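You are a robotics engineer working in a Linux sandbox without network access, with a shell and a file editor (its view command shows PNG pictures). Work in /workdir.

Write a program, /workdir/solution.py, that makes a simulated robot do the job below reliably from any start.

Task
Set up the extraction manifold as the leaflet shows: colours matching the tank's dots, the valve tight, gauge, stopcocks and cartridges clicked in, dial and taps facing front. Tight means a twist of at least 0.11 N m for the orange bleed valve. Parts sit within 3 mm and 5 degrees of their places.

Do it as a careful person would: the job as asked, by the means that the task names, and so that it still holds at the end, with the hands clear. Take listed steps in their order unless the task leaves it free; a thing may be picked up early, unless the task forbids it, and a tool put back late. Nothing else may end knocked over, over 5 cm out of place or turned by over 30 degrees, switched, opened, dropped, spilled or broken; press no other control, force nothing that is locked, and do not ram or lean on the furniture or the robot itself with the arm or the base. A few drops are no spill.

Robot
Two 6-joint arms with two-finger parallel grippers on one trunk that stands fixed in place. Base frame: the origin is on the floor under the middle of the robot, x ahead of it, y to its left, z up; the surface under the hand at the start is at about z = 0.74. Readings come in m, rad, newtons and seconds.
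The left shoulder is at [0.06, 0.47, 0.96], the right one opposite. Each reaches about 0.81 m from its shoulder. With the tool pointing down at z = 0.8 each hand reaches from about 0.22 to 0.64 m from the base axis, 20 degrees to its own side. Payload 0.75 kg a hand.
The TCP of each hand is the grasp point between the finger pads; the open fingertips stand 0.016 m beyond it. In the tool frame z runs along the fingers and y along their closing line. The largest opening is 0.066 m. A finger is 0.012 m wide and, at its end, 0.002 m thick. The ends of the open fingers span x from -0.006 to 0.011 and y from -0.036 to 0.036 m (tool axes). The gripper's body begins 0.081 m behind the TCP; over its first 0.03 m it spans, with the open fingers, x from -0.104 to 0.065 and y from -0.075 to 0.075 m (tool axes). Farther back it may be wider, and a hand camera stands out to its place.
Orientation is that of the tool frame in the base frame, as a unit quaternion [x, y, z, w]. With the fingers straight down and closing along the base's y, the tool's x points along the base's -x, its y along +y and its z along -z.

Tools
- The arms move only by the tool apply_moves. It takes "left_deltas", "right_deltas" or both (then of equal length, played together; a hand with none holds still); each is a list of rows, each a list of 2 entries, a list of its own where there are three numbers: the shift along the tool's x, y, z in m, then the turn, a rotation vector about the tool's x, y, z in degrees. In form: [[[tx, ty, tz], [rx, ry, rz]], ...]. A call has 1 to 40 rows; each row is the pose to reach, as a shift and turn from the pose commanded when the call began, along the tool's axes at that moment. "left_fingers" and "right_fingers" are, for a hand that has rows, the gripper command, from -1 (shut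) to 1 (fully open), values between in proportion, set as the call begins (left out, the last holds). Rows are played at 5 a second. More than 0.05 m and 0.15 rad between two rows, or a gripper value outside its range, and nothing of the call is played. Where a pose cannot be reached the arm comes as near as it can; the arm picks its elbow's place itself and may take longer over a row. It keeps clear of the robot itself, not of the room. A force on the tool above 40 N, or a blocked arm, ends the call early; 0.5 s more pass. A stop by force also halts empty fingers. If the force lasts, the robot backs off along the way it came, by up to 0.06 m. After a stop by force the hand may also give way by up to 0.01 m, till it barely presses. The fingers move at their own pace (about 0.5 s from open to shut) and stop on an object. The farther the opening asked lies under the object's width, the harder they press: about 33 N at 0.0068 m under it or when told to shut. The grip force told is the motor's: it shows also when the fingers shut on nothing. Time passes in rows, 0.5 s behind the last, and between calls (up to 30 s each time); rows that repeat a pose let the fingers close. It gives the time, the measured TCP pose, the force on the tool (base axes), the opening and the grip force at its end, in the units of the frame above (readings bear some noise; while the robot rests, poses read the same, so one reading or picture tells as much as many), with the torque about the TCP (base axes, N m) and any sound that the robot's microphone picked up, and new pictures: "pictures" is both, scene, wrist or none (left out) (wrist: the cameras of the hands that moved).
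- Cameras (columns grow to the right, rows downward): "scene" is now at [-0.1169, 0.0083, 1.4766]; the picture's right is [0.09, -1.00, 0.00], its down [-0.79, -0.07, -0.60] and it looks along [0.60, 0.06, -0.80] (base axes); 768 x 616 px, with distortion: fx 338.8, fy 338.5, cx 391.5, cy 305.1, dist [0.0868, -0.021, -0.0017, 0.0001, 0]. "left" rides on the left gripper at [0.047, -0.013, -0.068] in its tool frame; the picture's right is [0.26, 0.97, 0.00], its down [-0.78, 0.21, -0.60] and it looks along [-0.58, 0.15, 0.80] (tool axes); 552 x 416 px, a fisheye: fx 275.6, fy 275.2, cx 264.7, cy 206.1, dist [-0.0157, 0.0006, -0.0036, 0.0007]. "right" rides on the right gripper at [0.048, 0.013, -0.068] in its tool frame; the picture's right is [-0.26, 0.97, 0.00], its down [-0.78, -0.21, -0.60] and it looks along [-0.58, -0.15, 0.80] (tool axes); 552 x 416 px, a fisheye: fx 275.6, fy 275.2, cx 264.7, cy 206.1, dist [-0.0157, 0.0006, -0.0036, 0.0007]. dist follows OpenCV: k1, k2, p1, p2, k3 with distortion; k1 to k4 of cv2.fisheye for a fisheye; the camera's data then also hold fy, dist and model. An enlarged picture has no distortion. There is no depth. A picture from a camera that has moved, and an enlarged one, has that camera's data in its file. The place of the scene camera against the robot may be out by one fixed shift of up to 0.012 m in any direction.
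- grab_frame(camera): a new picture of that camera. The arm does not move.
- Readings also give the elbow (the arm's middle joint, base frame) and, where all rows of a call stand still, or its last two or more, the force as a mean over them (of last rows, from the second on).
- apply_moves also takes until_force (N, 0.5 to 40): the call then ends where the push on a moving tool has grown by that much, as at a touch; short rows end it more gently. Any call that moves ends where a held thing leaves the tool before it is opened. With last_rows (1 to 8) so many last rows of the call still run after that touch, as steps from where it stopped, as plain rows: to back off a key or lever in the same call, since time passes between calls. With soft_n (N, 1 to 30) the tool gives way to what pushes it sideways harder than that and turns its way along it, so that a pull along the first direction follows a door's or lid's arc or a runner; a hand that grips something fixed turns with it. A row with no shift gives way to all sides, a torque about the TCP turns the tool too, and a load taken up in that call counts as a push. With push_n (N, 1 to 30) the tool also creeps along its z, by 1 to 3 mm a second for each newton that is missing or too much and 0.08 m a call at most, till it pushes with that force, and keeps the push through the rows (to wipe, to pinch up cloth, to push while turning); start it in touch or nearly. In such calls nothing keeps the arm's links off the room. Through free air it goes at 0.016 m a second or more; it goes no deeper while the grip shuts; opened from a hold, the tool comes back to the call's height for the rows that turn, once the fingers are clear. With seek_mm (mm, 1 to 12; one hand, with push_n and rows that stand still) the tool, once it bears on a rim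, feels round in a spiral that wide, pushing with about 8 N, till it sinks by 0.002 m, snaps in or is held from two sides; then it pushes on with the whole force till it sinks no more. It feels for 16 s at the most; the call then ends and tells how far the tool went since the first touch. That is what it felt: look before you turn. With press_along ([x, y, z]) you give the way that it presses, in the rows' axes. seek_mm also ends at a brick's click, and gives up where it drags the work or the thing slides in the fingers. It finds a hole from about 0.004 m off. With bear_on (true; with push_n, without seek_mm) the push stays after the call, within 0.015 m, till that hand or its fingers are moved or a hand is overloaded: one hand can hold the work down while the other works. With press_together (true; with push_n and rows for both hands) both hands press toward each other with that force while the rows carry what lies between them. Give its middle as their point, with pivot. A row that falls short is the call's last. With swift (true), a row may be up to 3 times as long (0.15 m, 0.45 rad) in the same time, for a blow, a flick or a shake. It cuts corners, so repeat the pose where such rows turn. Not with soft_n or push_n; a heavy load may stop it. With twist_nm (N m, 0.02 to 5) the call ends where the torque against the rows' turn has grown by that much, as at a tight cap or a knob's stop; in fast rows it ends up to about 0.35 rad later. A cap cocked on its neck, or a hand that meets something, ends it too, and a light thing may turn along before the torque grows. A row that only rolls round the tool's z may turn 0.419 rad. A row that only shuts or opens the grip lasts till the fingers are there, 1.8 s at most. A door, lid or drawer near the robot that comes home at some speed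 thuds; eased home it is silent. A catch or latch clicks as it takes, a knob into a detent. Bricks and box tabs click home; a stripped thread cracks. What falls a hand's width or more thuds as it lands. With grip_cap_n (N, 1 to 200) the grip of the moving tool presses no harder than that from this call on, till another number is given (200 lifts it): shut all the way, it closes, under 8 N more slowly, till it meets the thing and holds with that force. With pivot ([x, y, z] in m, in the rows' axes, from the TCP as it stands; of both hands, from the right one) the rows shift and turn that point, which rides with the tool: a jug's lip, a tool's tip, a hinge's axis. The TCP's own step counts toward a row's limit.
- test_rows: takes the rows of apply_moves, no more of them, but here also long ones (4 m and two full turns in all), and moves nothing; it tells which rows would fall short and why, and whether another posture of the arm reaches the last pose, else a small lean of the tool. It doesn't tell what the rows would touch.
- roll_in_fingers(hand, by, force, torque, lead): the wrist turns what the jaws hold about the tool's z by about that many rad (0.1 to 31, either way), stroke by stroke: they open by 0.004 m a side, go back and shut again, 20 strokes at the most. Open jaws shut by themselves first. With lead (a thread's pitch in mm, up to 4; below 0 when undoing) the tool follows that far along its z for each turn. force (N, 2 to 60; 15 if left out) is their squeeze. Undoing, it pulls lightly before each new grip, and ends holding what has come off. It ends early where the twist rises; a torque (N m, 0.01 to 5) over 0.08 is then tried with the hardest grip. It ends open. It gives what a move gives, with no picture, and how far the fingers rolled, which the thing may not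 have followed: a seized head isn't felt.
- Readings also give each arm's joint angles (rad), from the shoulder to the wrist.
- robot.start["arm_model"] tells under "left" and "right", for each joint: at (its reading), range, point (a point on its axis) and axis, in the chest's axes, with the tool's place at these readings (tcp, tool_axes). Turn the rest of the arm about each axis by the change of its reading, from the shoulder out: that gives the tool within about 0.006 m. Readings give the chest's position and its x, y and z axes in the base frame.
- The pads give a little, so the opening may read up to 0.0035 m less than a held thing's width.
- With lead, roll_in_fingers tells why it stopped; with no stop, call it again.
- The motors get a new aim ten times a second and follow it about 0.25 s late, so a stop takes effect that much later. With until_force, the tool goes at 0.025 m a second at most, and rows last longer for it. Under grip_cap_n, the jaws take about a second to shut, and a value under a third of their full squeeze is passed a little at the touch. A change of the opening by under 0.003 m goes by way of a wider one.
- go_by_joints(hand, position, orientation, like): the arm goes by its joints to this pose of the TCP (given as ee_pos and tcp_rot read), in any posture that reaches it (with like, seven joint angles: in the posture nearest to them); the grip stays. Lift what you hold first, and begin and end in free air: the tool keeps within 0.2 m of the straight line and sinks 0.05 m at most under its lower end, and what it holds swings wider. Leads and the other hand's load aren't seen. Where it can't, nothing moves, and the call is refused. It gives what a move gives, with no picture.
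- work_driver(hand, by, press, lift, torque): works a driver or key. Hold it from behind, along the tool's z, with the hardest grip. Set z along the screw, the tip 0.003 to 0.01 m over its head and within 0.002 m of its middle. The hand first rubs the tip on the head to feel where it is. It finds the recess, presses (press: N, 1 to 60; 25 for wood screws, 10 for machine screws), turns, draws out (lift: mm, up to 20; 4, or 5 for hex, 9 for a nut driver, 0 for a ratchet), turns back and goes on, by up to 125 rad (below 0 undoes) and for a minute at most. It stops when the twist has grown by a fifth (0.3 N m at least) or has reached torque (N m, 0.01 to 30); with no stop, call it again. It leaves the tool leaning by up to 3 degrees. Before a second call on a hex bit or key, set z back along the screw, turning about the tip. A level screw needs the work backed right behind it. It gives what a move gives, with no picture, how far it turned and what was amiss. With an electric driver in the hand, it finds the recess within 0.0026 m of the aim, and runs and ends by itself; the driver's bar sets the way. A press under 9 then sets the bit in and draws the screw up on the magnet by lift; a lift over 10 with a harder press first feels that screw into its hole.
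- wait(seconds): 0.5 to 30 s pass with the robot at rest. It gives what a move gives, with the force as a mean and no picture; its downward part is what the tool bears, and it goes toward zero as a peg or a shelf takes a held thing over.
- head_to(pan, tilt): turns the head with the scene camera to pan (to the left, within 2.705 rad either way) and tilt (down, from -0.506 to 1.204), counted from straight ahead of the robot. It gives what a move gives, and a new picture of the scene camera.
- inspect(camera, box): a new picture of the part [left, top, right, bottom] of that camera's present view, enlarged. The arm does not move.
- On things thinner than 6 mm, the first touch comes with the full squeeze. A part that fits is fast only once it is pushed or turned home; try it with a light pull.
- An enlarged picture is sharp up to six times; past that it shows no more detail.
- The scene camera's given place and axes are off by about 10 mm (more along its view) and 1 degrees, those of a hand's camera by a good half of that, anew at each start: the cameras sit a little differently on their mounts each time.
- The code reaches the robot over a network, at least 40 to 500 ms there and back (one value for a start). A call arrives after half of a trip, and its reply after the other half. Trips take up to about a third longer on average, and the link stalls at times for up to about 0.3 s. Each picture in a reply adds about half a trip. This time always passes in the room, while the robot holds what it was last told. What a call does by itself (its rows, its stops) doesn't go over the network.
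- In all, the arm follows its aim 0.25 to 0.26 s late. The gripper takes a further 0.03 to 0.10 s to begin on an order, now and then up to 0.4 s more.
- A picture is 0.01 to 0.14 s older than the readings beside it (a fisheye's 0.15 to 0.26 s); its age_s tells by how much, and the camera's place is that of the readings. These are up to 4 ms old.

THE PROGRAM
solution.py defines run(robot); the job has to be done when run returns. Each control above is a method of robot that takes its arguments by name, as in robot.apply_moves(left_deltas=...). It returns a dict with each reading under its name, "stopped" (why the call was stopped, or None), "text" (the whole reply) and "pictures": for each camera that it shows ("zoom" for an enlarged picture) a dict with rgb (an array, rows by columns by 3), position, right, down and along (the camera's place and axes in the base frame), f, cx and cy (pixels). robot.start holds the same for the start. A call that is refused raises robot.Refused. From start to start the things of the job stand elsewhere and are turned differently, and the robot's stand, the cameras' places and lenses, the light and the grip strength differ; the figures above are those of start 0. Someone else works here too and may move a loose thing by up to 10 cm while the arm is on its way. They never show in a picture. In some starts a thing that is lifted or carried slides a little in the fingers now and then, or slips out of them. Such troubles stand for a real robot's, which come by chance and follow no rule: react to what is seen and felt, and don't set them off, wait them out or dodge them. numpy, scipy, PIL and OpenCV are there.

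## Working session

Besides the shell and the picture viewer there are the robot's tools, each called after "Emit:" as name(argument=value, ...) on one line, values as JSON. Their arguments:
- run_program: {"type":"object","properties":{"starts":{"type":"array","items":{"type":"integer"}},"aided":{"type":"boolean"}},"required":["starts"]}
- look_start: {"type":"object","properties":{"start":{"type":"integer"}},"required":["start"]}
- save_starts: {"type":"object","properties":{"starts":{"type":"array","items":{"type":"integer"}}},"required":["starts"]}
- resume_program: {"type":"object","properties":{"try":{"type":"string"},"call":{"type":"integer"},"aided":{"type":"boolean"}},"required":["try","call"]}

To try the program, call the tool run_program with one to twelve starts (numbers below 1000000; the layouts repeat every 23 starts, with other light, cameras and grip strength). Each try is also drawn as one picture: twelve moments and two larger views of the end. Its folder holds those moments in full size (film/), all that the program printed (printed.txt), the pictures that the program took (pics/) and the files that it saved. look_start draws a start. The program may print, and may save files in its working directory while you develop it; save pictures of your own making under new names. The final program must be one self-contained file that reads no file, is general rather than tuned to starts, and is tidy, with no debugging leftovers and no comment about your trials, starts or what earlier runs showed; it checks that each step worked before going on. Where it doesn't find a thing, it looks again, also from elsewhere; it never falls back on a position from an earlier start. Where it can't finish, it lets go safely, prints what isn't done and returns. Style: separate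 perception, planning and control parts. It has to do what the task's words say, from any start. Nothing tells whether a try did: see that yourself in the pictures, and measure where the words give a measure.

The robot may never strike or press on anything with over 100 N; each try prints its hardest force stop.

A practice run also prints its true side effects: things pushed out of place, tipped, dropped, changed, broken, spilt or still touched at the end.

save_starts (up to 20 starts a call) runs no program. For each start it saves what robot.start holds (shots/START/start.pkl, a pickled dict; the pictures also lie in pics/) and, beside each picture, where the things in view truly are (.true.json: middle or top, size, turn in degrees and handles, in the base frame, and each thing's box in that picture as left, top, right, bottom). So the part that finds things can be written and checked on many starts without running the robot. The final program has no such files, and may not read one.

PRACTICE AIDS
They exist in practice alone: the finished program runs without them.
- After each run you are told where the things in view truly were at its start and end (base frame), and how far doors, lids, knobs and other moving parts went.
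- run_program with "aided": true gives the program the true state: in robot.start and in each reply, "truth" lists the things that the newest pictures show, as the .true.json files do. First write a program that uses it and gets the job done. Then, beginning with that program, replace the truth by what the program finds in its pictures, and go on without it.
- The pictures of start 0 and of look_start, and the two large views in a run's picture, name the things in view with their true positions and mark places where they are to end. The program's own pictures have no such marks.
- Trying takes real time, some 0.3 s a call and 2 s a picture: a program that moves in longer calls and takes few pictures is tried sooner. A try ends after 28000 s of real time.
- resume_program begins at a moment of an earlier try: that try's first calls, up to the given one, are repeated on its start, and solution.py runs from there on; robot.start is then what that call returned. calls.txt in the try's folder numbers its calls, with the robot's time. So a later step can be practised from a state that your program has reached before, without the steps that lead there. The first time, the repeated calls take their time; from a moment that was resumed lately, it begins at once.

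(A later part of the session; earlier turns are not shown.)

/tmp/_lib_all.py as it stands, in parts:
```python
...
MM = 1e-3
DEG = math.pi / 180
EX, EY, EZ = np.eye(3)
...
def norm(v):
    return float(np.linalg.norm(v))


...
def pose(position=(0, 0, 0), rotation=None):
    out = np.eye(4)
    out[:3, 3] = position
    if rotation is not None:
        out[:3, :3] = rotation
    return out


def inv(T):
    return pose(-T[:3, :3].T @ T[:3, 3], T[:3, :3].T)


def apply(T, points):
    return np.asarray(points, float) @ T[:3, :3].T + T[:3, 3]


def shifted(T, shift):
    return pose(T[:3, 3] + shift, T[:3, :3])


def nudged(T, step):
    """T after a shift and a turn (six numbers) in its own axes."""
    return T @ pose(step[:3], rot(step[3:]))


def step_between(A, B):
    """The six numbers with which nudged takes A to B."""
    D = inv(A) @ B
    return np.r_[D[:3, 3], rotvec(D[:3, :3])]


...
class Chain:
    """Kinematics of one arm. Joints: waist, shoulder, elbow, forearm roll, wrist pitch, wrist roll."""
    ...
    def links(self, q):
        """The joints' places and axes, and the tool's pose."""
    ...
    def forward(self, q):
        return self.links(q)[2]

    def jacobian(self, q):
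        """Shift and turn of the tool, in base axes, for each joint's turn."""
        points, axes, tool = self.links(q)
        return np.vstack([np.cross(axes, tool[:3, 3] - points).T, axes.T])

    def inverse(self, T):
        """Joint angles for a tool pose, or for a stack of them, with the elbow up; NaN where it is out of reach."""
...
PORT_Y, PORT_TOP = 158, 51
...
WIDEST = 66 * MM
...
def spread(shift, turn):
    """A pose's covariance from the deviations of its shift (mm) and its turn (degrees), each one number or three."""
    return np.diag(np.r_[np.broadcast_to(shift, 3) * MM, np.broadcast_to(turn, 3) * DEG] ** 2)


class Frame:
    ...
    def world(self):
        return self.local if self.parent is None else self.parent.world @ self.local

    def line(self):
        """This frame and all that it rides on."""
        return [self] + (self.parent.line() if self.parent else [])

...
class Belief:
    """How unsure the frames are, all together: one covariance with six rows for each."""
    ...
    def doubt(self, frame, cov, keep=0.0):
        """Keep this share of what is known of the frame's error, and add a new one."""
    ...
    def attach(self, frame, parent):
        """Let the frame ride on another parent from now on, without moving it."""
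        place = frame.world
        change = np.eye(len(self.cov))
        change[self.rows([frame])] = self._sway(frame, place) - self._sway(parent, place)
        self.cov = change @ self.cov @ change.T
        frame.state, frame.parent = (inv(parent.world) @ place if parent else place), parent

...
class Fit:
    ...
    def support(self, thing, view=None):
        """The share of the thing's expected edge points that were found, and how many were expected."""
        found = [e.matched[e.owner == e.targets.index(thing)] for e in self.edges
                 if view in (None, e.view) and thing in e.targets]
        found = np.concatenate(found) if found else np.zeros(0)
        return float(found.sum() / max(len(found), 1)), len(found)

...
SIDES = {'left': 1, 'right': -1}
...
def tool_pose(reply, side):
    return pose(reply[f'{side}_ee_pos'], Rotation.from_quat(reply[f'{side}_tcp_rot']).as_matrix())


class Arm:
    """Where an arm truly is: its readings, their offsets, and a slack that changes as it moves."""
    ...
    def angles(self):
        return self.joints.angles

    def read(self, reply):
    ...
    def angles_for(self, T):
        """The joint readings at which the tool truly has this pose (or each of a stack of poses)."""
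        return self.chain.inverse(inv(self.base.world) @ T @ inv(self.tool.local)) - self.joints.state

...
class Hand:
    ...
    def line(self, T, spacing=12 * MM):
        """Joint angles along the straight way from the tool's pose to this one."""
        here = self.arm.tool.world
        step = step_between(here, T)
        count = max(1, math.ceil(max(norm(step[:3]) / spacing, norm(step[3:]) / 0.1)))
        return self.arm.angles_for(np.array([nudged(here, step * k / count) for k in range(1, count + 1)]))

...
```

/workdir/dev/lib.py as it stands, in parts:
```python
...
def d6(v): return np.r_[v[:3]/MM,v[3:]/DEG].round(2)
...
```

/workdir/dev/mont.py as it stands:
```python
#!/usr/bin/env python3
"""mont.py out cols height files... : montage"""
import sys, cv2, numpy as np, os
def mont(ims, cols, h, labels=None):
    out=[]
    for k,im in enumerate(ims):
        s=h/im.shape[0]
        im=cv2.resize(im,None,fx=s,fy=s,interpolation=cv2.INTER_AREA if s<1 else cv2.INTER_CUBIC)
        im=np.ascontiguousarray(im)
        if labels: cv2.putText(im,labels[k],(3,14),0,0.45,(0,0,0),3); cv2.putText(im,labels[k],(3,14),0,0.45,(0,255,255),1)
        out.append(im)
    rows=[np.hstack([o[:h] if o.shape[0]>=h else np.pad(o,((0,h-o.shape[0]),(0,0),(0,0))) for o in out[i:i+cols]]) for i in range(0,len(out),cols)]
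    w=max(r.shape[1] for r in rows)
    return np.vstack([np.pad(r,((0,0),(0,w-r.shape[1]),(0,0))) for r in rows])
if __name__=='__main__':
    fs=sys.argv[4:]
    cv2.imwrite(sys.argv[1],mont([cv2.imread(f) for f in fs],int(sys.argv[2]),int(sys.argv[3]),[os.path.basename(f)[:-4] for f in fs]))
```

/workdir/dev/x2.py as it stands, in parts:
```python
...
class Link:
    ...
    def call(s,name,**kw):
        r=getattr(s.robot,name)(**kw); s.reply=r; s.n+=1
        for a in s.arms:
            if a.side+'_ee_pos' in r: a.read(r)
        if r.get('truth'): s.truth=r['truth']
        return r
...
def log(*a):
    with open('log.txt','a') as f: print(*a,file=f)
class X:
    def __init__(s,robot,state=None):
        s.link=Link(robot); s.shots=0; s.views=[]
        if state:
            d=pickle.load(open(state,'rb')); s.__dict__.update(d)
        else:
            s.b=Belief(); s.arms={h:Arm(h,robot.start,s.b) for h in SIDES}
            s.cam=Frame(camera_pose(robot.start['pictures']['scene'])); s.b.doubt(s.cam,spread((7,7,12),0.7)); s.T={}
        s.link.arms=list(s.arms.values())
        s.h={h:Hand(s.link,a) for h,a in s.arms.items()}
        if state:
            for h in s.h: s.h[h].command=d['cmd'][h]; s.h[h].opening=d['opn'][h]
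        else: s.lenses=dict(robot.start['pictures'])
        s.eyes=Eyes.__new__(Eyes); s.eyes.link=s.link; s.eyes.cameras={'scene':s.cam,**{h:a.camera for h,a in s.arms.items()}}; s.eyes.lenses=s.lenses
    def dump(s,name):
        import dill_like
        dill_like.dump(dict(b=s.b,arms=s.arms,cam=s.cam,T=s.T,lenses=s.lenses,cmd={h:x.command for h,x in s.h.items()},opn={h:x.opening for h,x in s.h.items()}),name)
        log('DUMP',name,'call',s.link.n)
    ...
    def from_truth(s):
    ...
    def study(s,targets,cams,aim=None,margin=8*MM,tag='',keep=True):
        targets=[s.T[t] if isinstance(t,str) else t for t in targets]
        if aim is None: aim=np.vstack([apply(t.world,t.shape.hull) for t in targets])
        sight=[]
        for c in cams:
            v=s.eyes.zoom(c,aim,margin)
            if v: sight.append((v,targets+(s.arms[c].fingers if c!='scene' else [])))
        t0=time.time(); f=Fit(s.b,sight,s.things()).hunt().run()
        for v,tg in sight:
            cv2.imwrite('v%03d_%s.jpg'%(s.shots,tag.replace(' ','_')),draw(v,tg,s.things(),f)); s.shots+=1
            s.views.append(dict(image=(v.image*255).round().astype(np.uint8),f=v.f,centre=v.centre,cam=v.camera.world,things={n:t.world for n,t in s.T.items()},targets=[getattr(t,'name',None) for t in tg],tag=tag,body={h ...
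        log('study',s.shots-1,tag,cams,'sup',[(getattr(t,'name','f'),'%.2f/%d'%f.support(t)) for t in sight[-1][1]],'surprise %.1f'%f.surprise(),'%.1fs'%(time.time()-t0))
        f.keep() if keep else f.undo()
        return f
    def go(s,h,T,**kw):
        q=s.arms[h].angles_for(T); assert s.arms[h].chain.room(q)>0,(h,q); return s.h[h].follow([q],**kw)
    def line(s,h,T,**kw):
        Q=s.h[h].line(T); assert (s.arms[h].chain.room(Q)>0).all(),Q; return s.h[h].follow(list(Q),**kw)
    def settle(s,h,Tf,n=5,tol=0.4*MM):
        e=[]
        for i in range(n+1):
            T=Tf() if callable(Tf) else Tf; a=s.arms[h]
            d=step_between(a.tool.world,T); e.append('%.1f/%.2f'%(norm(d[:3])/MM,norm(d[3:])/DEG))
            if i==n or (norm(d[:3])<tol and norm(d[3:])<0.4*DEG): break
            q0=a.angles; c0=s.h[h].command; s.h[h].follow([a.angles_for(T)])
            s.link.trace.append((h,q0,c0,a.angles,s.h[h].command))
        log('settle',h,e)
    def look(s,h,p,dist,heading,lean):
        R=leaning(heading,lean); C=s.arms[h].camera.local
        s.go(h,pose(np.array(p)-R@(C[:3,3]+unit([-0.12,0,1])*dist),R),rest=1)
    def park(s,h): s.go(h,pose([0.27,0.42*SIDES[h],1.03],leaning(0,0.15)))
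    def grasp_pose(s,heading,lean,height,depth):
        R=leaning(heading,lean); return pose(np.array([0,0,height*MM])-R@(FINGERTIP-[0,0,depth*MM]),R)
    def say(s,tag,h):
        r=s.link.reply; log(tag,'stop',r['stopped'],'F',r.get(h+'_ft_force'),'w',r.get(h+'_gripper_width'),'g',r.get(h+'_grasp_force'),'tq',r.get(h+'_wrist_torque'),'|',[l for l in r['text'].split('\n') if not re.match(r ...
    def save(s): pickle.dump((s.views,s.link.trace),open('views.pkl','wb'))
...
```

```bash
cd /workdir; ls -l --time-style=full-iso runs/009_start*/fric.pkl runs/009_start*/calls.txt; cat > dev/fric.py <<'E'
exec(open('/workdir/dev/lib.py').read())
from scipy.optimize import least_squares
img=np.full((6*170,6*280,3),255,np.uint8); row=0
for k in (0,1):
    D=pickle.load(open(f'runs/009_start{k}/fric.pkl','rb'))
    for b in range(3):
        d=D[70*b+2:70*b+70]; qa=np.array([x[2] for x in d]); ca=np.array([x[3] for x in d]); q=np.array([x[4] for x in d]); c=np.array([x[5] for x in d])
        out=[]
        for j in range(6):
            L=(c-qa)[:,j]*1000; dq=(q-qa)[:,j]*1000
            f=lambda p:L-np.clip(L,p[0]-p[1],p[0]+p[1])-dq
            r=least_squares(f,[L.mean(),L.std()*.5]); out.append('%5.1f±%4.1f(%.1f)'%(*r.x,r.fun.std()))
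            sx=2.0 if j==1 else 7
            o=np.array([280*j+140,170*row+85]); cv2.line(img,tuple(o-[135,0]),tuple(o+[135,0]),(200,200,200)); 
            for i,(l,e) in enumerate(zip(L,dq)): cv2.circle(img,tuple((o+[(l-r.x[0])*sx,-e*5]).astype(int)),2,(255,0,0) if c[i,j]!=ca[i,j] else (0,0,255),-1)
        print(k,d[0][0],q.mean(0).round(2),*out); row+=1
    j=np.array([x[6] for x in D]); q=np.array([x[4] for x in D]); print('fused-read',((q-j)*1000).std(0).round(2), np.unique(j[:70,3]))
cv2.imwrite('/tmp/m.png',img)
E
python dev/fric.py
```

```text
-rw-r--r-- 1 agent agent   4973 1970-01-01 00:00:00.000000000 +0000 runs/009_start0/calls.txt
-rw-r--r-- 1 agent agent 112054 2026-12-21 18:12:32.525064906 +0000 runs/009_start0/fric.pkl
-rw-r--r-- 1 agent agent   4995 1970-01-01 00:00:00.000000000 +0000 runs/009_start1/calls.txt
-rw-r--r-- 1 agent agent 112054 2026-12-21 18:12:50.845065783 +0000 runs/009_start1/fric.pkl
0 right [ 0.74  0.64  1.08 -0.03  1.28  0.23]   0.2± 2.5(1.1) -25.1±23.1(3.1)  -9.8± 6.3(5.5)  -0.9± 2.0(2.2)  -1.0± 1.9(3.9)   0.1± 4.0(2.2)
0 right [ 0.4   0.1   2.01 -0.05  0.93  0.44]  -0.4± 2.4(1.7) -17.8±16.5(1.6)  -7.6± 5.9(2.5)  -0.3± 1.2(2.4)   0.3± 4.1(2.8)   0.3± 1.7(2.9)
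0 left [ 0.67  0.43  1.36 -0.03  0.88  0.11]   0.6± 2.4(1.2) -26.6±19.6(2.5)  -4.1± 6.0(3.5)  -0.3± 2.3(2.3)  -3.0± 3.6(3.5)   0.5± 2.0(3.3)
fused-read [0.71 0.84 1.04 1.08 1.09 1.23] [-0.047 -0.045 -0.042 -0.038 -0.037 -0.035 -0.033 -0.028 -0.026 -0.024 -0.023 -0.021 -0.019 -0.017 -0.016 -0.014]
1 right [ 0.75  0.64  1.06 -0.03  1.28  0.24]  -0.4± 2.7(1.4) -26.6±23.0(3.0)  -6.9± 4.2(5.6)  -0.3± 2.0(2.0)  -0.8± 1.8(4.9)   0.1± 3.6(2.6)
1 right [ 0.41  0.1   1.99 -0.04  0.94  0.44]  -1.0± 2.7(1.7) -18.6±16.1(1.6)  -3.5± 6.3(2.5)   0.0± 1.2(2.5)  -1.5± 3.5(2.9)   0.4± 2.6(3.5)
1 left [ 0.68  0.41  1.39 -0.04  0.87  0.12]  -0.7± 3.1(1.5) -23.3±19.2(1.9)  -7.2± 6.3(3.2)   1.0± 2.1(3.0)  -2.3± 3.9(3.5)  -1.4± 1.9(3.3)
fused-read [0.71 0.81 0.98 1.03 1.14 1.22] [-0.051 -0.044 -0.042 -0.04  -0.038 -0.037 -0.035 -0.033 -0.031 -0.03  -0.028 -0.026 -0.024 -0.023 -0.019 -0.017]
```

View /tmp/m.png

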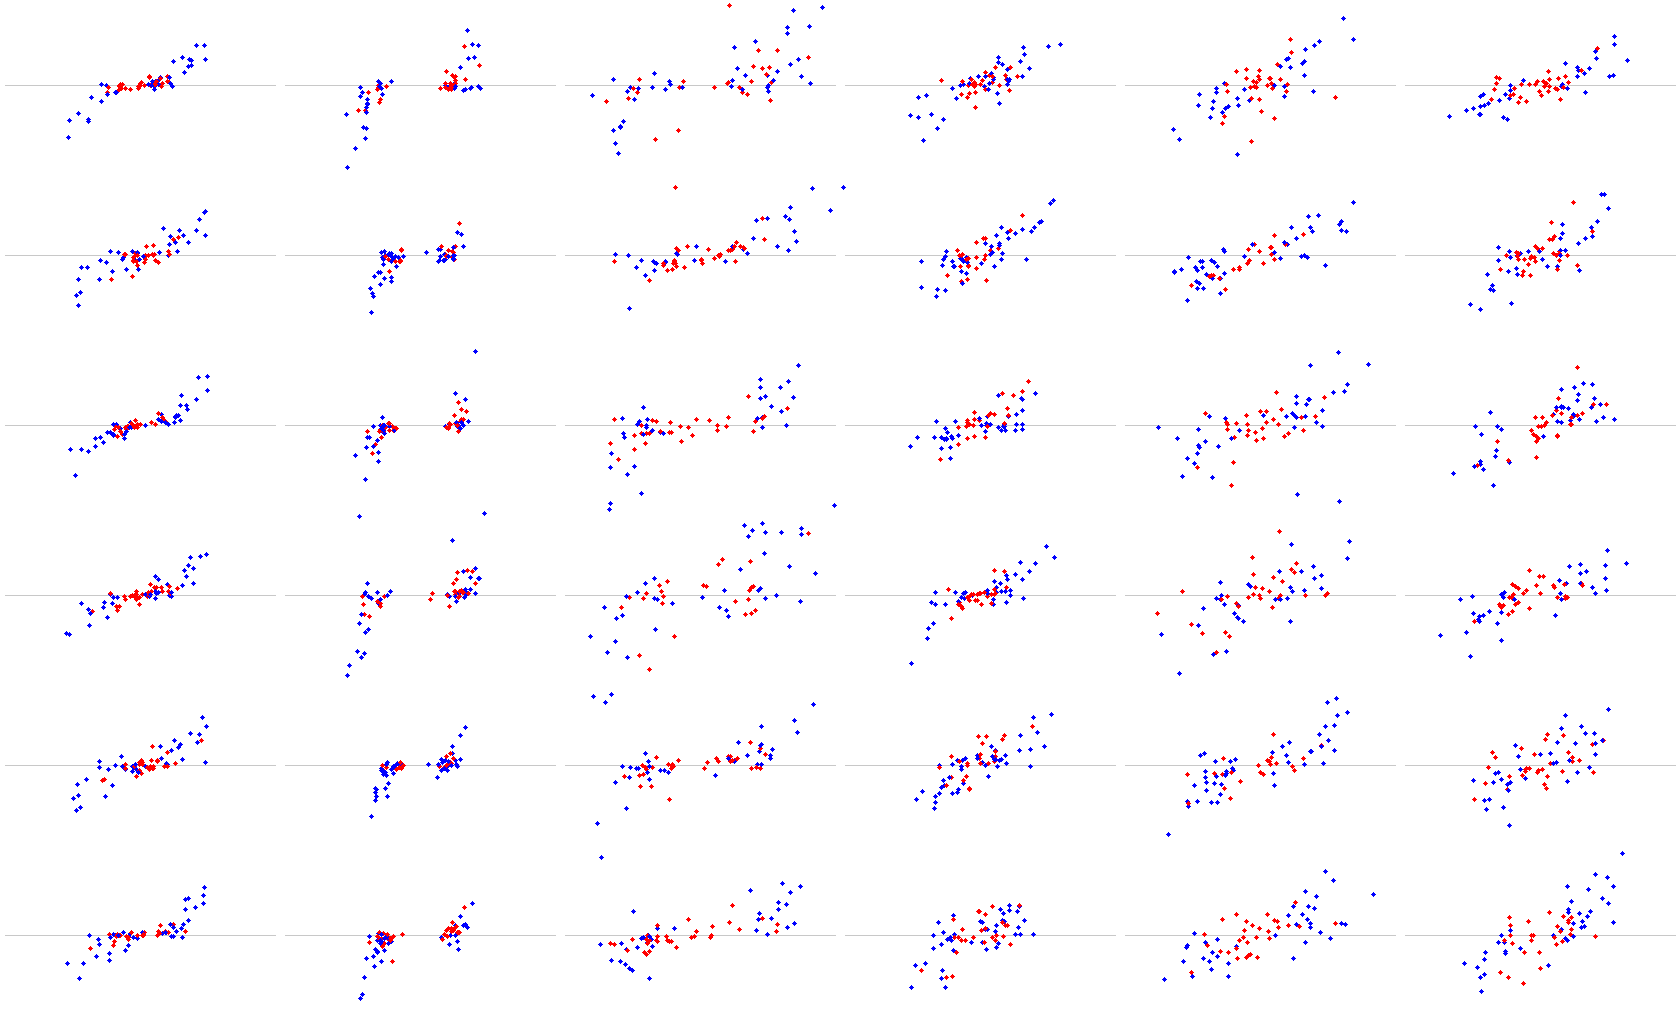

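```bash
cd /workdir; cat > dev/fric2.py <<'E'
exec(open('/workdir/dev/lib.py').read())
st=pickle.load(open('/workdir/shots/0/start.pkl','rb')); ch={h:Chain(st['arm_model'][h],np.array(st['chest position'])) for h in SIDES}
D=pickle.load(open('runs/006_start0/fric.pkl','rb')); c=ch['right']
Q=np.array([c.inverse(tool_pose(r,'right')) for _,r in D]); C=np.array([x for x,_ in D])
tau=np.array([c.jacobian(q).T@np.r_[r['right_ft_force'],r['right_wrist_torque']] for q,(_,r) in zip(Q,D)])
img=np.full((2*260,6*280,3),255,np.uint8)
for j in range(6):
    L=(C-Q)[:,j]*1000; p=np.polyfit(L,tau[:,j],1); print(j,'kp',(-p[0]*1000).round(1),'zero at',(-p[1]/p[0]).round(1),'res Nm',(tau[:,j]-np.polyval(p,L)).std().round(3),'tau range',tau[:,j].min().round(2),tau[:,j].max().round(2))
    for l,t in zip(L,tau[:,j]): cv2.circle(img,(int(280*j+140+(l-L.mean())/L.std()*45),int(130-t/tau[:,j].std()*45)),2,(255,0,0),-1)
    for l,t in zip(np.diff(Q[:,j])*1000,tau[1:,j]): cv2.circle(img,(int(280*j+140+l*6),int(390-t/tau[:,j].std()*45)),2,(0,0,255),-1)
cv2.imwrite('/tmp/m.png',img)
for i in range(51,75): 
    print('dc',((C[i]-C[i-1])*1000).round(0),'dq',((Q[i]-Q[i-1])*1000).round(0),'tau',tau[i].round(2), 'lead',((C[i]-Q[i])*1000).round(0))
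E
python dev/fric2.py
```

```text
0 kp 34.3 zero at -0.1 res Nm 0.317 tau range -0.95 0.73
1 kp 7.2 zero at 49.8 res Nm 1.023 tau range -2.65 3.34
2 kp 378.5 zero at -7.1 res Nm 1.916 tau range -4.75 4.79
3 kp 12.1 zero at -2.0 res Nm 0.124 tau range -0.4 0.23
4 kp -164.6 zero at -0.9 res Nm 1.827 tau range -3.03 2.62
5 kp 3.9 zero at 1.4 res Nm 0.05 tau range -0.14 0.11
dc [-13. -43.  39. -19. -33. -17.] dq [ -7.  -4.  25. -17. -24. -10.] tau [-0.08 -0.34 -4.75  0.18 -2.79  0.1 ] lead [ -2. -48.   8.  -1. -11.  -2.]
dc [0. 0. 0. 0. 0. 0.] dq [-2. -2.  2.  3.  0. -4.] tau [-0.14  0.37 -3.52  0.1  -2.27  0.09] lead [  0. -46.   6.  -5. -11.   2.]
dc [ -1.  -6.   5. -24. -21. -13.] dq [ -1.  -7.   7. -23. -23. -10.] tau [-0.21 -0.11 -4.48  0.09 -2.69  0.1 ] lead [  0. -45.   4.  -6.  -9.  -1.]
dc [-22. -25.  -4. -10. -12. -11.] dq [-23. -24.   2. -13. -16. -13.] tau [-0.16  0.77 -2.82  0.06 -1.87  0.1 ] lead [  1. -45.  -2.  -3.  -4.   1.]
dc [ 3.  8. 13. 13. -8. -1.] dq [-1.  0.  8.  9. -7. -1.] tau [-0.22 -0.07 -3.69 -0.13 -2.15 -0.03] lead [  5. -38.   3.   1.  -5.   1.]
dc [0. 0. 0. 0. 0. 0.] dq [ 0. -1.  1. -0. -1.  0.] tau [-0.   -0.11 -3.83 -0.06 -2.25 -0.04] lead [  4. -37.   2.   2.  -5.   1.]
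dc [  5. -12.  -1. -13.  -3.  -2.] dq [  7.  -4.   2. -15.  -3.   1.] tau [-0.44  2.06 -0.75 -0.13 -0.92 -0.01] lead [  2. -46.  -1.   4.  -5.  -2.]
dc [ -9. -13.   7.   6.   7.   0.] dq [ -4. -12.   1.   5.   2.  -3.] tau [ 0.45  0.36 -4.11  0.05 -3.03 -0.03] lead [ -2. -46.   6.   4.   0.   2.]
dc [ -3.  -6.  17.  12. -14.  11.] dq [ -5.  -9.  22.  15. -12.  -0.] tau [ 0.26  0.22 -4.16 -0.06 -2.51 -0.11] lead [  0. -44.   0.   1.  -2.  12.]
dc [0. 0. 0. 0. 0. 0.] dq [-0. -2.  2. -2. -2.  3.] tau [-0.02  0.49 -3.79 -0.06 -2.41 -0.05] lead [  0. -42.  -2.   2.   1.  10.]
dc [10. 13.  3. -9. 24. 10.] dq [ 7. -2.  4. -9. 15. 16.] tau [-0.57 -0.46 -3.3  -0.08 -2.24  0.04] lead [  4. -28.  -2.   2.  10.   4.]
dc [  9.  17.   3. -14.  -3.  -6.] dq [ 6.  0.  3. -4.  5. -5.] tau [-0.28 -1.46 -1.99  0.03 -1.04  0.08] lead [  7. -11.  -2.  -8.   3.   3.]
dc [-13.  -6.   3.   9. -16. -15.] dq [-5.  0.  5. -2. -9. -5.] tau [-0.3  -0.86 -2.99 -0.12 -1.44 -0.01] lead [ -2. -17.  -4.   3.  -5.  -7.]
dc [0. 0. 0. 0. 0. 0.] dq [ 0. -0.  1. -3.  0.  1.] tau [ 0.14 -0.85 -2.3   0.02 -0.98 -0.01] lead [ -2. -17.  -5.   6.  -5.  -9.]
dc [ -3. -32.  19.  -5.   9.  -5.] dq [ -5. -10.  18.   5.  -1. -18.] tau [ 0.52  0.14 -4.23  0.1  -2.98 -0.01] lead [  1. -39.  -3.  -4.   4.   4.]
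dc [ 10.  26.  -3. -19.   2.   5.] dq [  6.  -2.   2. -19.   4.   4.] tau [-0.06 -0.67 -1.13  0.01 -0.51 -0.01] lead [  5. -12.  -9.  -4.   3.   5.]
dc [  3. -19.  14.  -3.  -7.   5.] dq [ 4. -1. 10. -8. -3.  7.] tau [-0.3  -0.14 -3.73 -0.06 -2.15  0.01] lead [  4. -30.  -4.   1.  -2.   3.]
dc [0. 0. 0. 0. 0. 0.] dq [ 1.  0. -1. -2.  3.  2.] tau [-0.01 -0.06 -3.28  0.01 -1.89  0.01] lead [  3. -31.  -3.   3.  -5.   1.]
dc [ -4.  35. -14.   4.  -1. -15.] dq [ -3.   6.  -0.   7. -11. -14.] tau [ 0.73  0.36  3.34  0.19  1.96 -0.02] lead [  2.  -1. -17.   0.   4.   0.]
dc [-10.  -3.  -3.  20.  -5.  16.] dq [-9.  2. -4. 18. -1.  7.] tau [ 0.02  1.07  4.17 -0.1   2.54 -0.07] lead [  1.  -7. -16.   2.  -0.  10.]
dc [ -0.  15. -15.  -6.   9.   4.] dq [ -2.  11. -18.   2.   8.   7.] tau [-0.39  0.27  3.74 -0.02  2.11  0.04] lead [  2.  -3. -13.  -6.   1.   7.]
dc [0. 0. 0. 0. 0. 0.] dq [-0.  2. -3.  0.  2. -0.] tau [-0.12  0.33  3.88  0.04  2.22  0.05] lead [  3.  -5. -10.  -7.  -1.   7.]
dc [  3. -30. -22. -10.   8.   2.] dq [  1.   0. -14. -17.   4.   7.] tau [-0.04  3.34  2.72 -0.05  0.59 -0.04] lead [  4. -35. -17.   1.   4.   2.]
dc [ -0. -27.  17.  -5. -10.  -2.] dq [ -0. -15.  -1.  -0.   2.  -6.] tau [-0.74  2.04 -0.83 -0.14 -1.16  0.05] lead [  4. -47.   1.  -3.  -7.   6.]
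```

View /tmp/m.png

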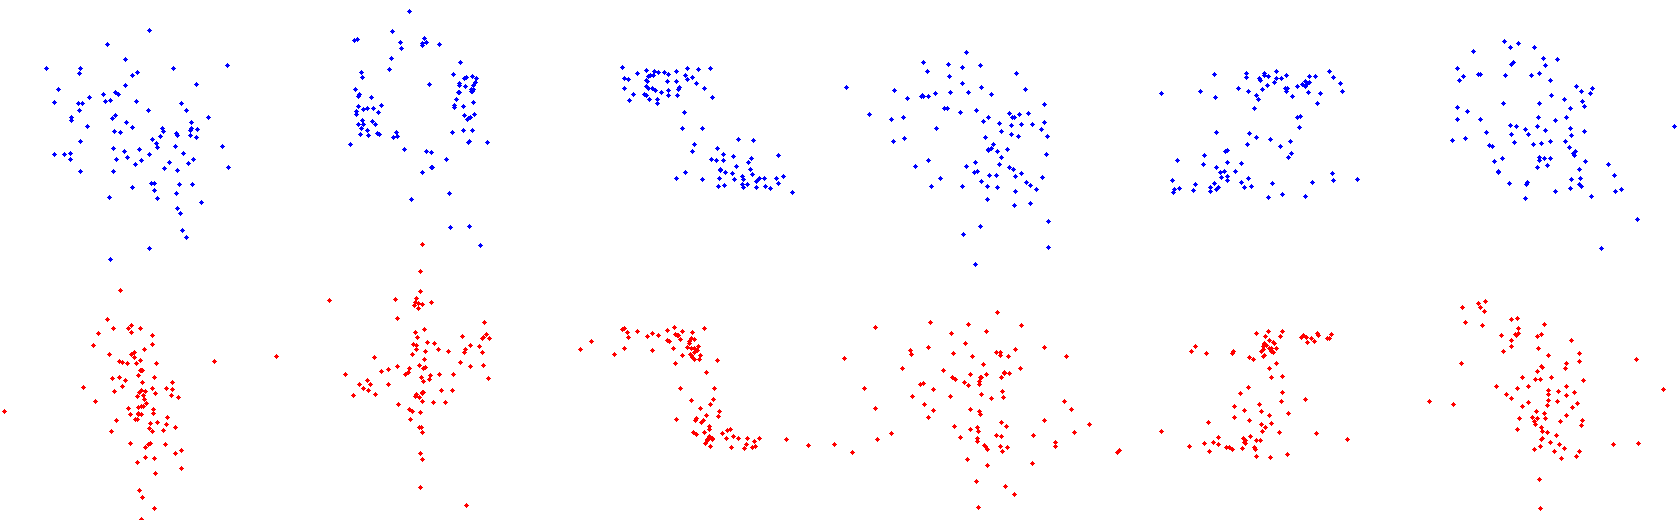

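```bash
cd /workdir; cat > dev/fric3.py <<'E'
exec(open('/workdir/dev/lib.py').read())
from scipy.optimize import least_squares
st=pickle.load(open('/workdir/shots/0/start.pkl','rb')); ch={h:Chain(st['arm_model'][h],np.array(st['chest position'])) for h in SIDES}
R={}
for k in (0,1):
    D=pickle.load(open(f'runs/009_start{k}/fric.pkl','rb'))
    for b in range(3):
        d=D[70*b+2:70*b+70]; qa=np.array([x[2] for x in d]); ca=np.array([x[3] for x in d]); q=np.array([x[4] for x in d]); c=np.array([x[5] for x in d])
        res=[]
        for j in range(6):
            L=(c-qa)[:,j]*1000; dq=(q-qa)[:,j]*1000
            f=lambda p:L-np.clip(L,p[0]-p[1],p[0]+p[1])-dq
            res.append(least_squares(f,[L.mean(),L.std()*.5]).fun)
        res=np.array(res).T; R[k,b]=res; J=ch[d[0][0]].jacobian(q.mean(0)); X=res@J.T
        print(k,b,'cart',X.std(0).round(2),'odd',X[1::2].std(0).round(1),'even',X[::2].std(0).round(1),'lag1',np.array([np.corrcoef(res[1:,j],res[:-1,j])[0,1] for j in range(6)]).round(2))
        if b<2 and k==0: print(np.corrcoef(res.T).round(2))
        # regress on other joints' command change and lead
        if k==0:
          for j in (2,3,4,5):
            A=np.c_[(c-ca)*1000,np.ones(len(c))]; p=np.linalg.lstsq(A,res[:,j],rcond=None)[0]; print('   j',j,p.round(2),(res[:,j]-A@p).std().round(1),res[:,j].std().round(1))
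for b in range(3): print('between starts',[np.corrcoef(R[0,b][:,j],R[1,b][:,j])[0,1].round(2) for j in range(6)])
E
python dev/fric3.py
```

```text
0 0 cart [0.74 0.74 1.61 3.04 3.49 1.91] odd [0.8 0.8 1.4 2.7 3.3 1.8] even [0.7 0.7 1.8 3.3 3.6 1.9] lag1 [ 0.23  0.32  0.37  0.03  0.36 -0.01]
[[ 1.   -0.08  0.09 -0.41 -0.14  0.42]
 [-0.08  1.   -0.57  0.19  0.57 -0.23]
 [ 0.09 -0.57  1.   -0.15 -0.75  0.14]
 [-0.41  0.19 -0.15  1.    0.18 -0.47]
 [-0.14  0.57 -0.75  0.18  1.   -0.12]
 [ 0.42 -0.23  0.14 -0.47 -0.12  1.  ]]
   j 2 [-0.19 -0.02 -0.14 -0.11  0.35  0.16  0.23] 4.7 5.5
   j 3 [ 0.02 -0.   -0.05 -0.07 -0.04 -0.1  -0.07] 2.0 2.2
   j 4 [ 0.05  0.03  0.06  0.01 -0.14 -0.16  0.2 ] 3.5 3.9
   j 5 [ 0.01  0.01 -0.03  0.   -0.05  0.    0.16] 2.1 2.2
0 1 cart [0.68 0.54 0.74 2.07 2.64 2.54] odd [0.7 0.5 0.7 2.1 2.4 2.2] even [0.6 0.5 0.8 1.9 2.8 2.7] lag1 [ 0.1   0.    0.24 -0.2  -0.05 -0.08]
[[ 1.    0.01  0.08 -0.51 -0.16  0.47]
 [ 0.01  1.   -0.29 -0.31  0.21  0.17]
 [ 0.08 -0.29  1.    0.11 -0.61 -0.  ]
 [-0.51 -0.31  0.11  1.    0.07 -0.53]
 [-0.16  0.21 -0.61  0.07  1.   -0.11]
 [ 0.47  0.17 -0.   -0.53 -0.11  1.  ]]
   j 2 [ 0.13 -0.   -0.02  0.09  0.04  0.    0.25] 2.3 2.5
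   j 3 [-0.01 -0.01 -0.01  0.14 -0.07  0.03 -0.07] 2.2 2.4
   j 4 [-0.21  0.01  0.05  0.02  0.04  0.09 -0.16] 2.6 2.8
   j 5 [-0.02  0.03  0.07 -0.05  0.03 -0.02 -0.05] 2.8 2.9
0 2 cart [0.75 0.63 1.1  2.44 3.17 2.44] odd [0.7 0.7 1.  2.8 3.5 2.5] even [0.8 0.6 1.2 1.8 2.8 2.3] lag1 [ 0.2   0.14  0.24 -0.35  0.06 -0.08]
   j 2 [-0.13 -0.01 -0.01 -0.11 -0.04 -0.04  0.17] 3.4 3.5
   j 3 [ 0.08 -0.01 -0.01  0.18  0.01 -0.   -0.12] 2.1 2.3
   j 4 [-0.02  0.02  0.05  0.01  0.08  0.09 -0.11] 3.4 3.5
   j 5 [-0.11  0.04 -0.01 -0.18  0.05  0.15  0.23] 3.0 3.3
1 0 cart [0.85 0.68 1.68 2.47 2.74 2.08] odd [0.9 0.6 1.6 2.9 2.7 2.3] even [0.8 0.7 1.7 1.9 2.6 1.8] lag1 [ 0.31  0.15  0.4  -0.14  0.51  0.14]
1 1 cart [0.69 0.59 0.79 2.11 2.79 2.68] odd [0.7 0.5 0.8 1.9 2.6 2.4] even [0.7 0.6 0.7 2.3 2.8 2.9] lag1 [ 0.1   0.17  0.24 -0.2   0.22  0.03]
1 2 cart [0.63 0.69 0.93 2.5  2.62 2.11] odd [0.6 0.8 0.9 2.5 2.6 1.9] even [0.7 0.6 1.  2.5 2.5 2.3] lag1 [ 0.37  0.3   0.49 -0.12  0.13  0.08]
between starts [np.float64(0.05), np.float64(0.02), np.float64(0.09), np.float64(0.07), np.float64(0.16), np.float64(0.28)]
between starts [np.float64(0.32), np.float64(0.03), np.float64(-0.03), np.float64(0.06), np.float64(0.04), np.float64(0.02)]
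between starts [np.float64(0.12), np.float64(0.16), np.float64(0.1), np.float64(-0.03), np.float64(0.18), np.float64(0.12)]
```

```bash
cd /workdir
cat > dev/src/h_hand.py <<'E'


# ======================================================================================
# Control
# ======================================================================================


class Hand:
    """Moves one arm. A joint follows its command only once that leads it by more than a band of friction."""

    ROW_SHIFT, ROW_TURN = 0.04, 0.13
    STILL = np.array([0.6, 0.7, 0.9, 1.8, 1.6, 3.0]) * 1e-3

    def __init__(self, link, arm):
        self.link, self.arm, self.side, self.chain = link, arm, arm.side, arm.chain
        self.command, self.known = arm.angles.copy(), False
        self.learnt = np.zeros((2, 6))
        self.opening = WIDEST

    def band(self, q):
        """The least and the greatest lead at which each joint rests."""
        points, _, tool = self.chain.links(q)
        lever = math.hypot(*(0.3 * points[2] + 0.5 * points[3] + 0.2 * tool[:3, 3] - points[1])[:2])
        return self.learnt + 1e-3 * np.array([[-2.6, -14 - 72 * lever, -12.5, -1.8, -4.8, -2.5],
                                              [2.6, -2.5, -0.5, 1.8, 2.2, 2.5]])

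    def anchor(self):
        """Give the arm a command that is known exactly, where it stands. For free air only."""
        self.learnt[:] = 0
        self.command = self.arm.angles + self.band(self.arm.angles).mean(0)
        T = self.chain.forward(self.command)
        self.link.call('go_by_joints', hand=self.side, position=T[:3, 3].tolist(),
                       orientation=Rotation.from_matrix(T[:3, :3]).as_quat().tolist(),
                       like=np.insert(self.command, 2, 0.0).tolist())
        self.known = True

    def play(self, commands, **options):
        """One call through these joint commands."""
        origin = self.chain.forward(self.command)
        steps = [step_between(origin, self.chain.forward(q)) for q in commands]
        rows = [[step[:3].tolist(), (step[3:] / DEG).tolist()] for step in steps]
        reply = self.link.call('apply_moves', **{f'{self.side}_deltas': rows}, **options)
        self.command = commands[-1].copy()
        if reply['stopped'] or 'push_n' in options:
            self.command = self.arm.angles + np.clip(self.command - self.arm.angles, *self.band(self.arm.angles))
            self.known = False
        return reply

    def rows_through(self, aims, pace=1.0):
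        """Joint commands, one for each row, that go through the aims."""
        commands = [self.command]
        for aim in aims:
            count = 1
            while True:
                rows = np.linspace(commands[-1], aim, count + 1)
                poses = [self.chain.forward(row) for row in rows]
                size = max(max(norm(s[:3]) / self.ROW_SHIFT, norm(s[3:]) / self.ROW_TURN)
                           for s in map(step_between, poses, poses[1:])) / pace
                if size <= 1:
                    break
                count = max(count + 1, math.ceil(count * size))
            commands += list(rows[1:])
        return commands[1:]

    def follow(self, path, pace=1.0, rest=0, free=True, **options):
        """Take the joint readings through the path. In free air, learn from where they come to rest."""
        aims, q = [], self.arm.angles
        for goal in path:
            way = np.sign(goal - q) * (np.abs(goal - q) > self.STILL)
            low, high = self.band(goal)
            aims.append(goal + (low + high) / 2 + way * (high - low) / 2)
            q = goal
        commands = self.rows_through(aims, pace)
        commands += commands[-1:] * rest
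        for k in range(0, len(commands), 24):
            reply = self.play(commands[k:k + 24], **options)
            if reply['stopped']:
                return reply
        if free:
            miss = np.clip(q - self.arm.angles, -0.02, 0.02)
            self.learnt += miss * np.where(way == 0, 0.25, np.where(way == [[-1], [1]], 0.4, 0.15))
        return reply

    def line(self, T, spacing=12 * MM):
        """Joint angles along the straight way from the tool's pose to this one."""
        here = self.arm.tool.world
        step = step_between(here, T)
        count = max(1, math.ceil(max(norm(step[:3]) / spacing, norm(step[3:]) / 0.1)))
        return self.arm.angles_for(np.array([nudged(here, step * k / count) for k in range(1, count + 1)]))

    def grip(self, opening, **options):
        self.opening = opening
        share = float(np.clip(2 * opening / WIDEST - 1, -1, 1))
        return self.play([self.command] * 3, **{f'{self.side}_fingers': share}, **options)
E
python - <<'E'
exec(open('/workdir/dev/lib.py').read())
st=pickle.load(open('/workdir/shots/0/start.pkl','rb')); a=Arm('right',st,Belief()); H=Hand(None,a)
for q in ([0.74,0.64,1.08,-0.03,1.28,0.23],[0.4,0.1,2.01,-0.05,0.93,0.44],[0.67,0.43,1.36,-0.03,0.88,0.11]): print(H.band(np.array(q))[:,1])
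E
python - <<'E'
p='/workdir/dev/x2.py'; s=open(p).read()
s=s.replace("""            for h in s.h: s.h[h].command=d['cmd'][h]; s.h[h].opening=d['opn'][h]""","""            for h in s.h: s.h[h].command,s.h[h].opening,s.h[h].learnt,s.h[h].known=d['hand'][h]""")
s=s.replace("cmd={h:x.command for h,x in s.h.items()},opn={h:x.opening for h,x in s.h.items()}","hand={h:(x.command,x.opening,x.learnt,x.known) for h,x in s.h.items()}")
s=s.replace("""        q=s.arms[h].angles_for(T); assert""","""        if not s.h[h].known: s.h[h].anchor()
        q=s.arms[h].angles_for(T); assert""")
s=s.replace("e.append('%.1f/%.2f'%(norm(d[:3])/MM,norm(d[3:])/DEG))","e.append('%.1f/%.1f'%(norm(d[:3])/MM,norm(d[3:])/DEG))").replace("log('settle',h,e)","log('settle',h,*e)").replace("tol=0.4*MM","tol=0.6*MM")
s=s.replace("if not re.match(r'(left|right)_|t:|chest|head|truth',l)","if not re.match(r'(left|right)[_ ]|t:|chest|head|truth',l)")
s=s.replace("'sup',[(getattr(t,'name','f'),'%.2f/%d'%f.support(t)) for t in sight[-1][1]]","*[getattr(t,'name','f')+' %.2f/%d'%f.support(t) for t in sight[0][1][:4]]")
open(p,'w').write(s)
E
sed -i 's/-14 - 72 \* lever/-10 - 85 * lever/' dev/src/h_hand.py
cat > solution.py <<'E'
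import sys; sys.path.insert(0,'/workdir/dev')
from x2 import *
def run(robot):
    x=X(robot)
    try: go(x,robot)
    finally: x.save()
def go(x,robot):
    x.park('left'); x.park('right'); x.link.call('grab_frame',camera='scene'); x.from_truth()
    T=x.T; small=[n for n in T if n not in('table','tank','tray','rack','lid','blue cartridge')]
    x.study(['tray']+small,['scene'],tag='tray'); x.study(['tank'],['scene'],tag='tank'); x.study(['rack'],['scene'],tag='rack'); x.study(['lid'],['scene'],tag='lid')
    c=T['tank'].world[:3,3]
    for h,s in SIDES.items():
        for dy,dist,hd,ln in ((0.05,0.25,-0.6,0.5),(0.09,0.2,0.2,0.3),(0.1,0.22,-1.4,0.3)):
            x.look(h,c+[0,s*dy,0.09],dist,s*hd,ln); x.study(['tank'],[h],tag='cal')
        x.park(h)
    x.dump('/workdir/dev/s0_cal.pkl')
    h='right'; g=T['gauge']; a=x.arms[h]; H=x.h[h]
    G=x.grasp_pose(0,0.15,39,4)
    up=lambda d:(lambda:shifted(g.world@G,EZ*d))
    x.go(h,up(0.08)()); x.line(h,up(0.035)()); x.settle(h,up(0.035),2)
    x.study([g,'tray'],[h],aim=apply(g.world,g.shape.hull),margin=0.02,tag='pre')
    x.settle(h,up(0.03),8); x.line(h,up(0)()); x.settle(h,up(0),8)
    H.grip(0); x.say('grip',h)
    x.b.attach(g,a.tool); x.b.doubt(g,spread(1.5,2),1.0)
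    x.line(h,shifted(a.tool.world,EZ*0.09),rest=1); x.say('lift',h)
    log('inhand before',d6(step_between(inv(G),g.local)))
    x.study([g],[h,'scene'],tag='held'); log('inhand',d6(step_between(inv(G),g.local)))
    S=lambda:T['tank'].world@pose([0,-PORT_Y*MM,PORT_TOP*MM])
    site=lambda d:(lambda:shifted(S(),EZ*d)@inv(g.local))
    x.go(h,site(0.06)()); x.line(h,site(0.012)()); x.settle(h,site(0.008),3)
    aim=lambda:np.vstack([apply(g.world,g.shape.hull),apply(T['tank'].world,[[0,-PORT_Y*MM,0.035]])])
    x.study([g,'tank'],[h,'scene'],aim=aim(),margin=0.012,tag='over'); x.settle(h,site(0.004),8)
    x.study([g,'tank'],[h,'scene'],aim=aim(),margin=0.012,tag='over'); x.settle(h,site(0.003),8)
    x.dump('/workdir/dev/s0_gauge.pkl')
    for d in (1,-1,-3,-5,-7,-9,-11,-13,-15,-18):
        Tt=site(d*MM)(); q=a.angles_for(Tt)
        H.follow([q],rest=1,free=False)
        x.say('d=%d at %s'%(d,d6(step_between(S(),g.world))),h)
    x.study([g,'tank'],[h,'scene'],aim=aim(),margin=0.012,tag='in'); log(d6(step_between(S(),g.world)))
    H.grip(0.06); x.b.attach(g,None); x.line(h,shifted(a.tool.world,EZ*0.06)); x.b.doubt(g,spread(1.5,2),1.0)
    x.study([g,'tank'],[h,'scene'],aim=aim(),margin=0.012,tag='out'); log(d6(step_between(S(),g.world)))
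    x.dump('/workdir/dev/s0_g_done.pkl')
E
```

```text
[-0.0457 -0.0025]
[-0.0337 -0.0025]
[-0.043  -0.0025]
```

Emit:
run_program(starts=[0], aided=true)

```text
start 0: the program ran to its end; ended at 94 s after 81 calls; force stops 0; side effects: none; picture: runs/010_start0/film.png
truly, at the start (base frame, m): white tube rack middle [0.387, 0.41, 0.794], turned -91.0 degrees; cream manifold lid middle [0.624, 0.205, 0.764], turned -85.0 degrees; red collection tube middle [0.551, -0.299, 0.787], turned -94.0 degrees; yellow collection tube middle [0.558, -0.192, 0.787], turned -94.0 degrees; green collection tube middle [0.547, -0.353, 0.787], turned -94.0 degrees; blue collection tube middle [0.554, -0.245, 0.787], turned -94.0 degrees; red stopcock middle [0.376, -0.234, 0.766], turned -94.0 degrees; red extraction cartridge middle [0.487, -0.349, 0.786], turned -94.0 degrees; yellow stopcock middle [0.369, -0.342, 0.766], turned -94.0 degrees; yellow extraction cartridge middle [0.491, -0.295, 0.786], turned -94.0 degrees; green stopcock middle [0.379, -0.18, 0.766], turned -94.0 degrees; green extraction cartridge middle [0.494, -0.242, 0.786], turned -94.0 degrees; blue stopcock middle [0.394, -0.292, 0.765], turned 147.0 degrees; blue extraction cartridge middle [0.515, -0.201, 0.759], turned -57.0 degrees; vacuum gauge middle [0.43, -0.319, 0.78], turned -94.0 degrees; orange bleed valve middle [0.437, -0.211, 0.765], turned -94.0 degrees
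truly, at the end (base frame, m): white tube rack middle [0.387, 0.41, 0.794], turned -91.0 degrees; cream manifold lid middle [0.624, 0.205, 0.764], turned -85.0 degrees; red collection tube middle [0.551, -0.299, 0.787], turned -94.0 degrees; yellow collection tube middle [0.558, -0.192, 0.787], turned -94.0 degrees; green collection tube middle [0.547, -0.353, 0.787], turned -94.0 degrees; blue collection tube middle [0.554, -0.245, 0.787], turned -94.0 degrees; red stopcock middle [0.376, -0.234, 0.766], turned -94.0 degrees; red extraction cartridge middle [0.487, -0.349, 0.786], turned -94.0 degrees; yellow stopcock middle [0.369, -0.342, 0.766], turned -94.0 degrees; yellow extraction cartridge middle [0.491, -0.295, 0.786], turned -94.0 degrees; green stopcock middle [0.379, -0.182, 0.766], turned -63.0 degrees; green extraction cartridge middle [0.494, -0.242, 0.786], turned -94.0 degrees; blue stopcock middle [0.394, -0.292, 0.765], turned 147.0 degrees; blue extraction cartridge middle [0.515, -0.201, 0.759], turned -57.0 degrees; vacuum gauge middle [0.365, -0.143, 0.76], turned -168.0 degrees; orange bleed valve middle [0.437, -0.211, 0.765], turned -94.0 degrees
```

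```bash
cd /workdir/runs/010_start0; cut -c1-220 log.txt | tail -32
```

```text
study 9 cal ['right'] tank 0.81/337 f 0.91/22 f 0.85/34 surprise 0.9 0.2s
DUMP /workdir/dev/s0_cal.pkl call 23
settle right 2.1/0.3 2.0/0.1 1.6/0.3
study 10 pre ['right'] gauge 0.59/128 tray 0.83/70 f 1.00/28 f 1.00/26 surprise 2.0 0.5s
settle right 5.5/0.7 1.0/0.2 0.9/0.3 0.4/0.2
settle right 1.8/0.3 0.8/0.2 1.2/0.3 1.4/0.3 0.3/0.3
grip stop None F [-4.8, -2.3, 5.1] w 0.0407 g 33.3 tq [0.14, -0.32, 0.02] | []
lift stop None F [-0.2, -0.2, -8.0] w 0.0407 g 32.8 tq [0.11, -0.37, 0.06] | []
inhand before [ 0.02  0.76  0.37  0.23 -0.16 -0.26]
study 12 held ['right', 'scene'] gauge 0.62/203 f 1.00/30 f 0.90/40 surprise 1.1 1.0s
inhand [ 0.06 -0.14  0.38 -0.16 -0.24 -0.13]
settle right 1.1/0.6 2.1/0.1 2.8/0.5 2.2/0.4
study 14 over ['right', 'scene'] gauge 0.57/198 tank 0.82/308 f 0.94/34 f 0.82/39 surprise 2.9 0.5s
settle right 6.8/0.7 4.1/0.3 4.6/0.7 1.4/0.2 1.1/0.2 1.0/0.0 1.1/0.2 3.2/0.2 0.6/0.0
study 16 over ['right', 'scene'] gauge 0.56/201 tank 0.80/293 f 1.00/33 f 0.85/40 surprise 2.1 0.5s
settle right 1.4/0.2 2.3/0.5 0.7/0.3 2.7/0.2 0.8/0.3 1.0/0.1 0.7/0.1 0.8/0.1 1.5/0.4
DUMP /workdir/dev/s0_gauge.pkl call 65
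d=1 at [-0.22  0.05 -2.28 -0.09 -0.06  0.13] stop None F [2.9, 2.6, 4.4] w 0.0407 g 33.5 tq [-0.2, 0.31, -0.04] | []
d=-1 at [ 4.83  4.59  7.52  0.74 -0.54 -0.14] stop None F [-3.9, -4.9, -6.4] w 0.0407 g 33.0 tq [0.3, -0.23, 0.07] | []
d=-3 at [ 2.28  1.97  0.88  0.37 -0.55  0.06] stop None F [13.4, 12.0, 6.2] w 0.0407 g 32.9 tq [-0.21, 0.41, -0.08] | []
d=-5 at [ 2.57  2.17  0.98  0.38 -0.66  0.06] stop None F [-9.9, -9.0, 10.0] w 0.0407 g 32.8 tq [0.03, -0.05, -0.03] | []
d=-7 at [ 2.58  2.25  0.98  0.48 -0.55  0.18] stop None F [-4.7, -4.6, 12.6] w 0.0407 g 32.6 tq [-0.28, 0.25, -0.04] | []
d=-9 at [ 3.17  2.87  0.89  0.59 -0.77  0.19] stop None F [1.7, 1.7, 15.6] w 0.0407 g 33.0 tq [-0.26, 0.45, -0.01] | []
d=-11 at [ 3.27  2.99  0.99  0.59 -0.87 -0.04] stop None F [0.0, -0.4, 17.0] w 0.0407 g 33.1 tq [-0.21, 0.4, -0.05] | []
d=-13 at [ 3.67  3.1   0.89  0.59 -0.99 -0.04] stop None F [-0.9, -0.3, 16.5] w 0.0407 g 33.1 tq [-0.3, 0.47, -0.06] | []
d=-15 at [ 4.67  3.19  0.5   0.72 -1.13 -0.03] stop None F [3.5, 2.9, 19.0] w 0.0407 g 32.8 tq [-0.32, 0.47, -0.04] | []
d=-18 at [ 7.76  3.41  0.12  0.95 -1.8  -0.01] stop None F [7.4, 7.6, 21.8] w 0.0407 g 32.5 tq [-0.32, 0.39, -0.06] | []
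study 18 in ['right', 'scene'] gauge 0.34/198 tank 0.80/315 f 0.97/33 f 0.82/39 surprise 2.2 0.5s
[ 7.42  3.44  0.44  1.15 -1.62 -0.1 ]
study 20 out ['right', 'scene'] gauge 0.03/215 tank 0.80/318 f 0.00/0 f 0.00/0 surprise 2.4 1.3s
[ 8.49 -4.54 -9.3   0.3  -3.06 -0.58]
DUMP /workdir/dev/s0_g_done.pkl call 81
```

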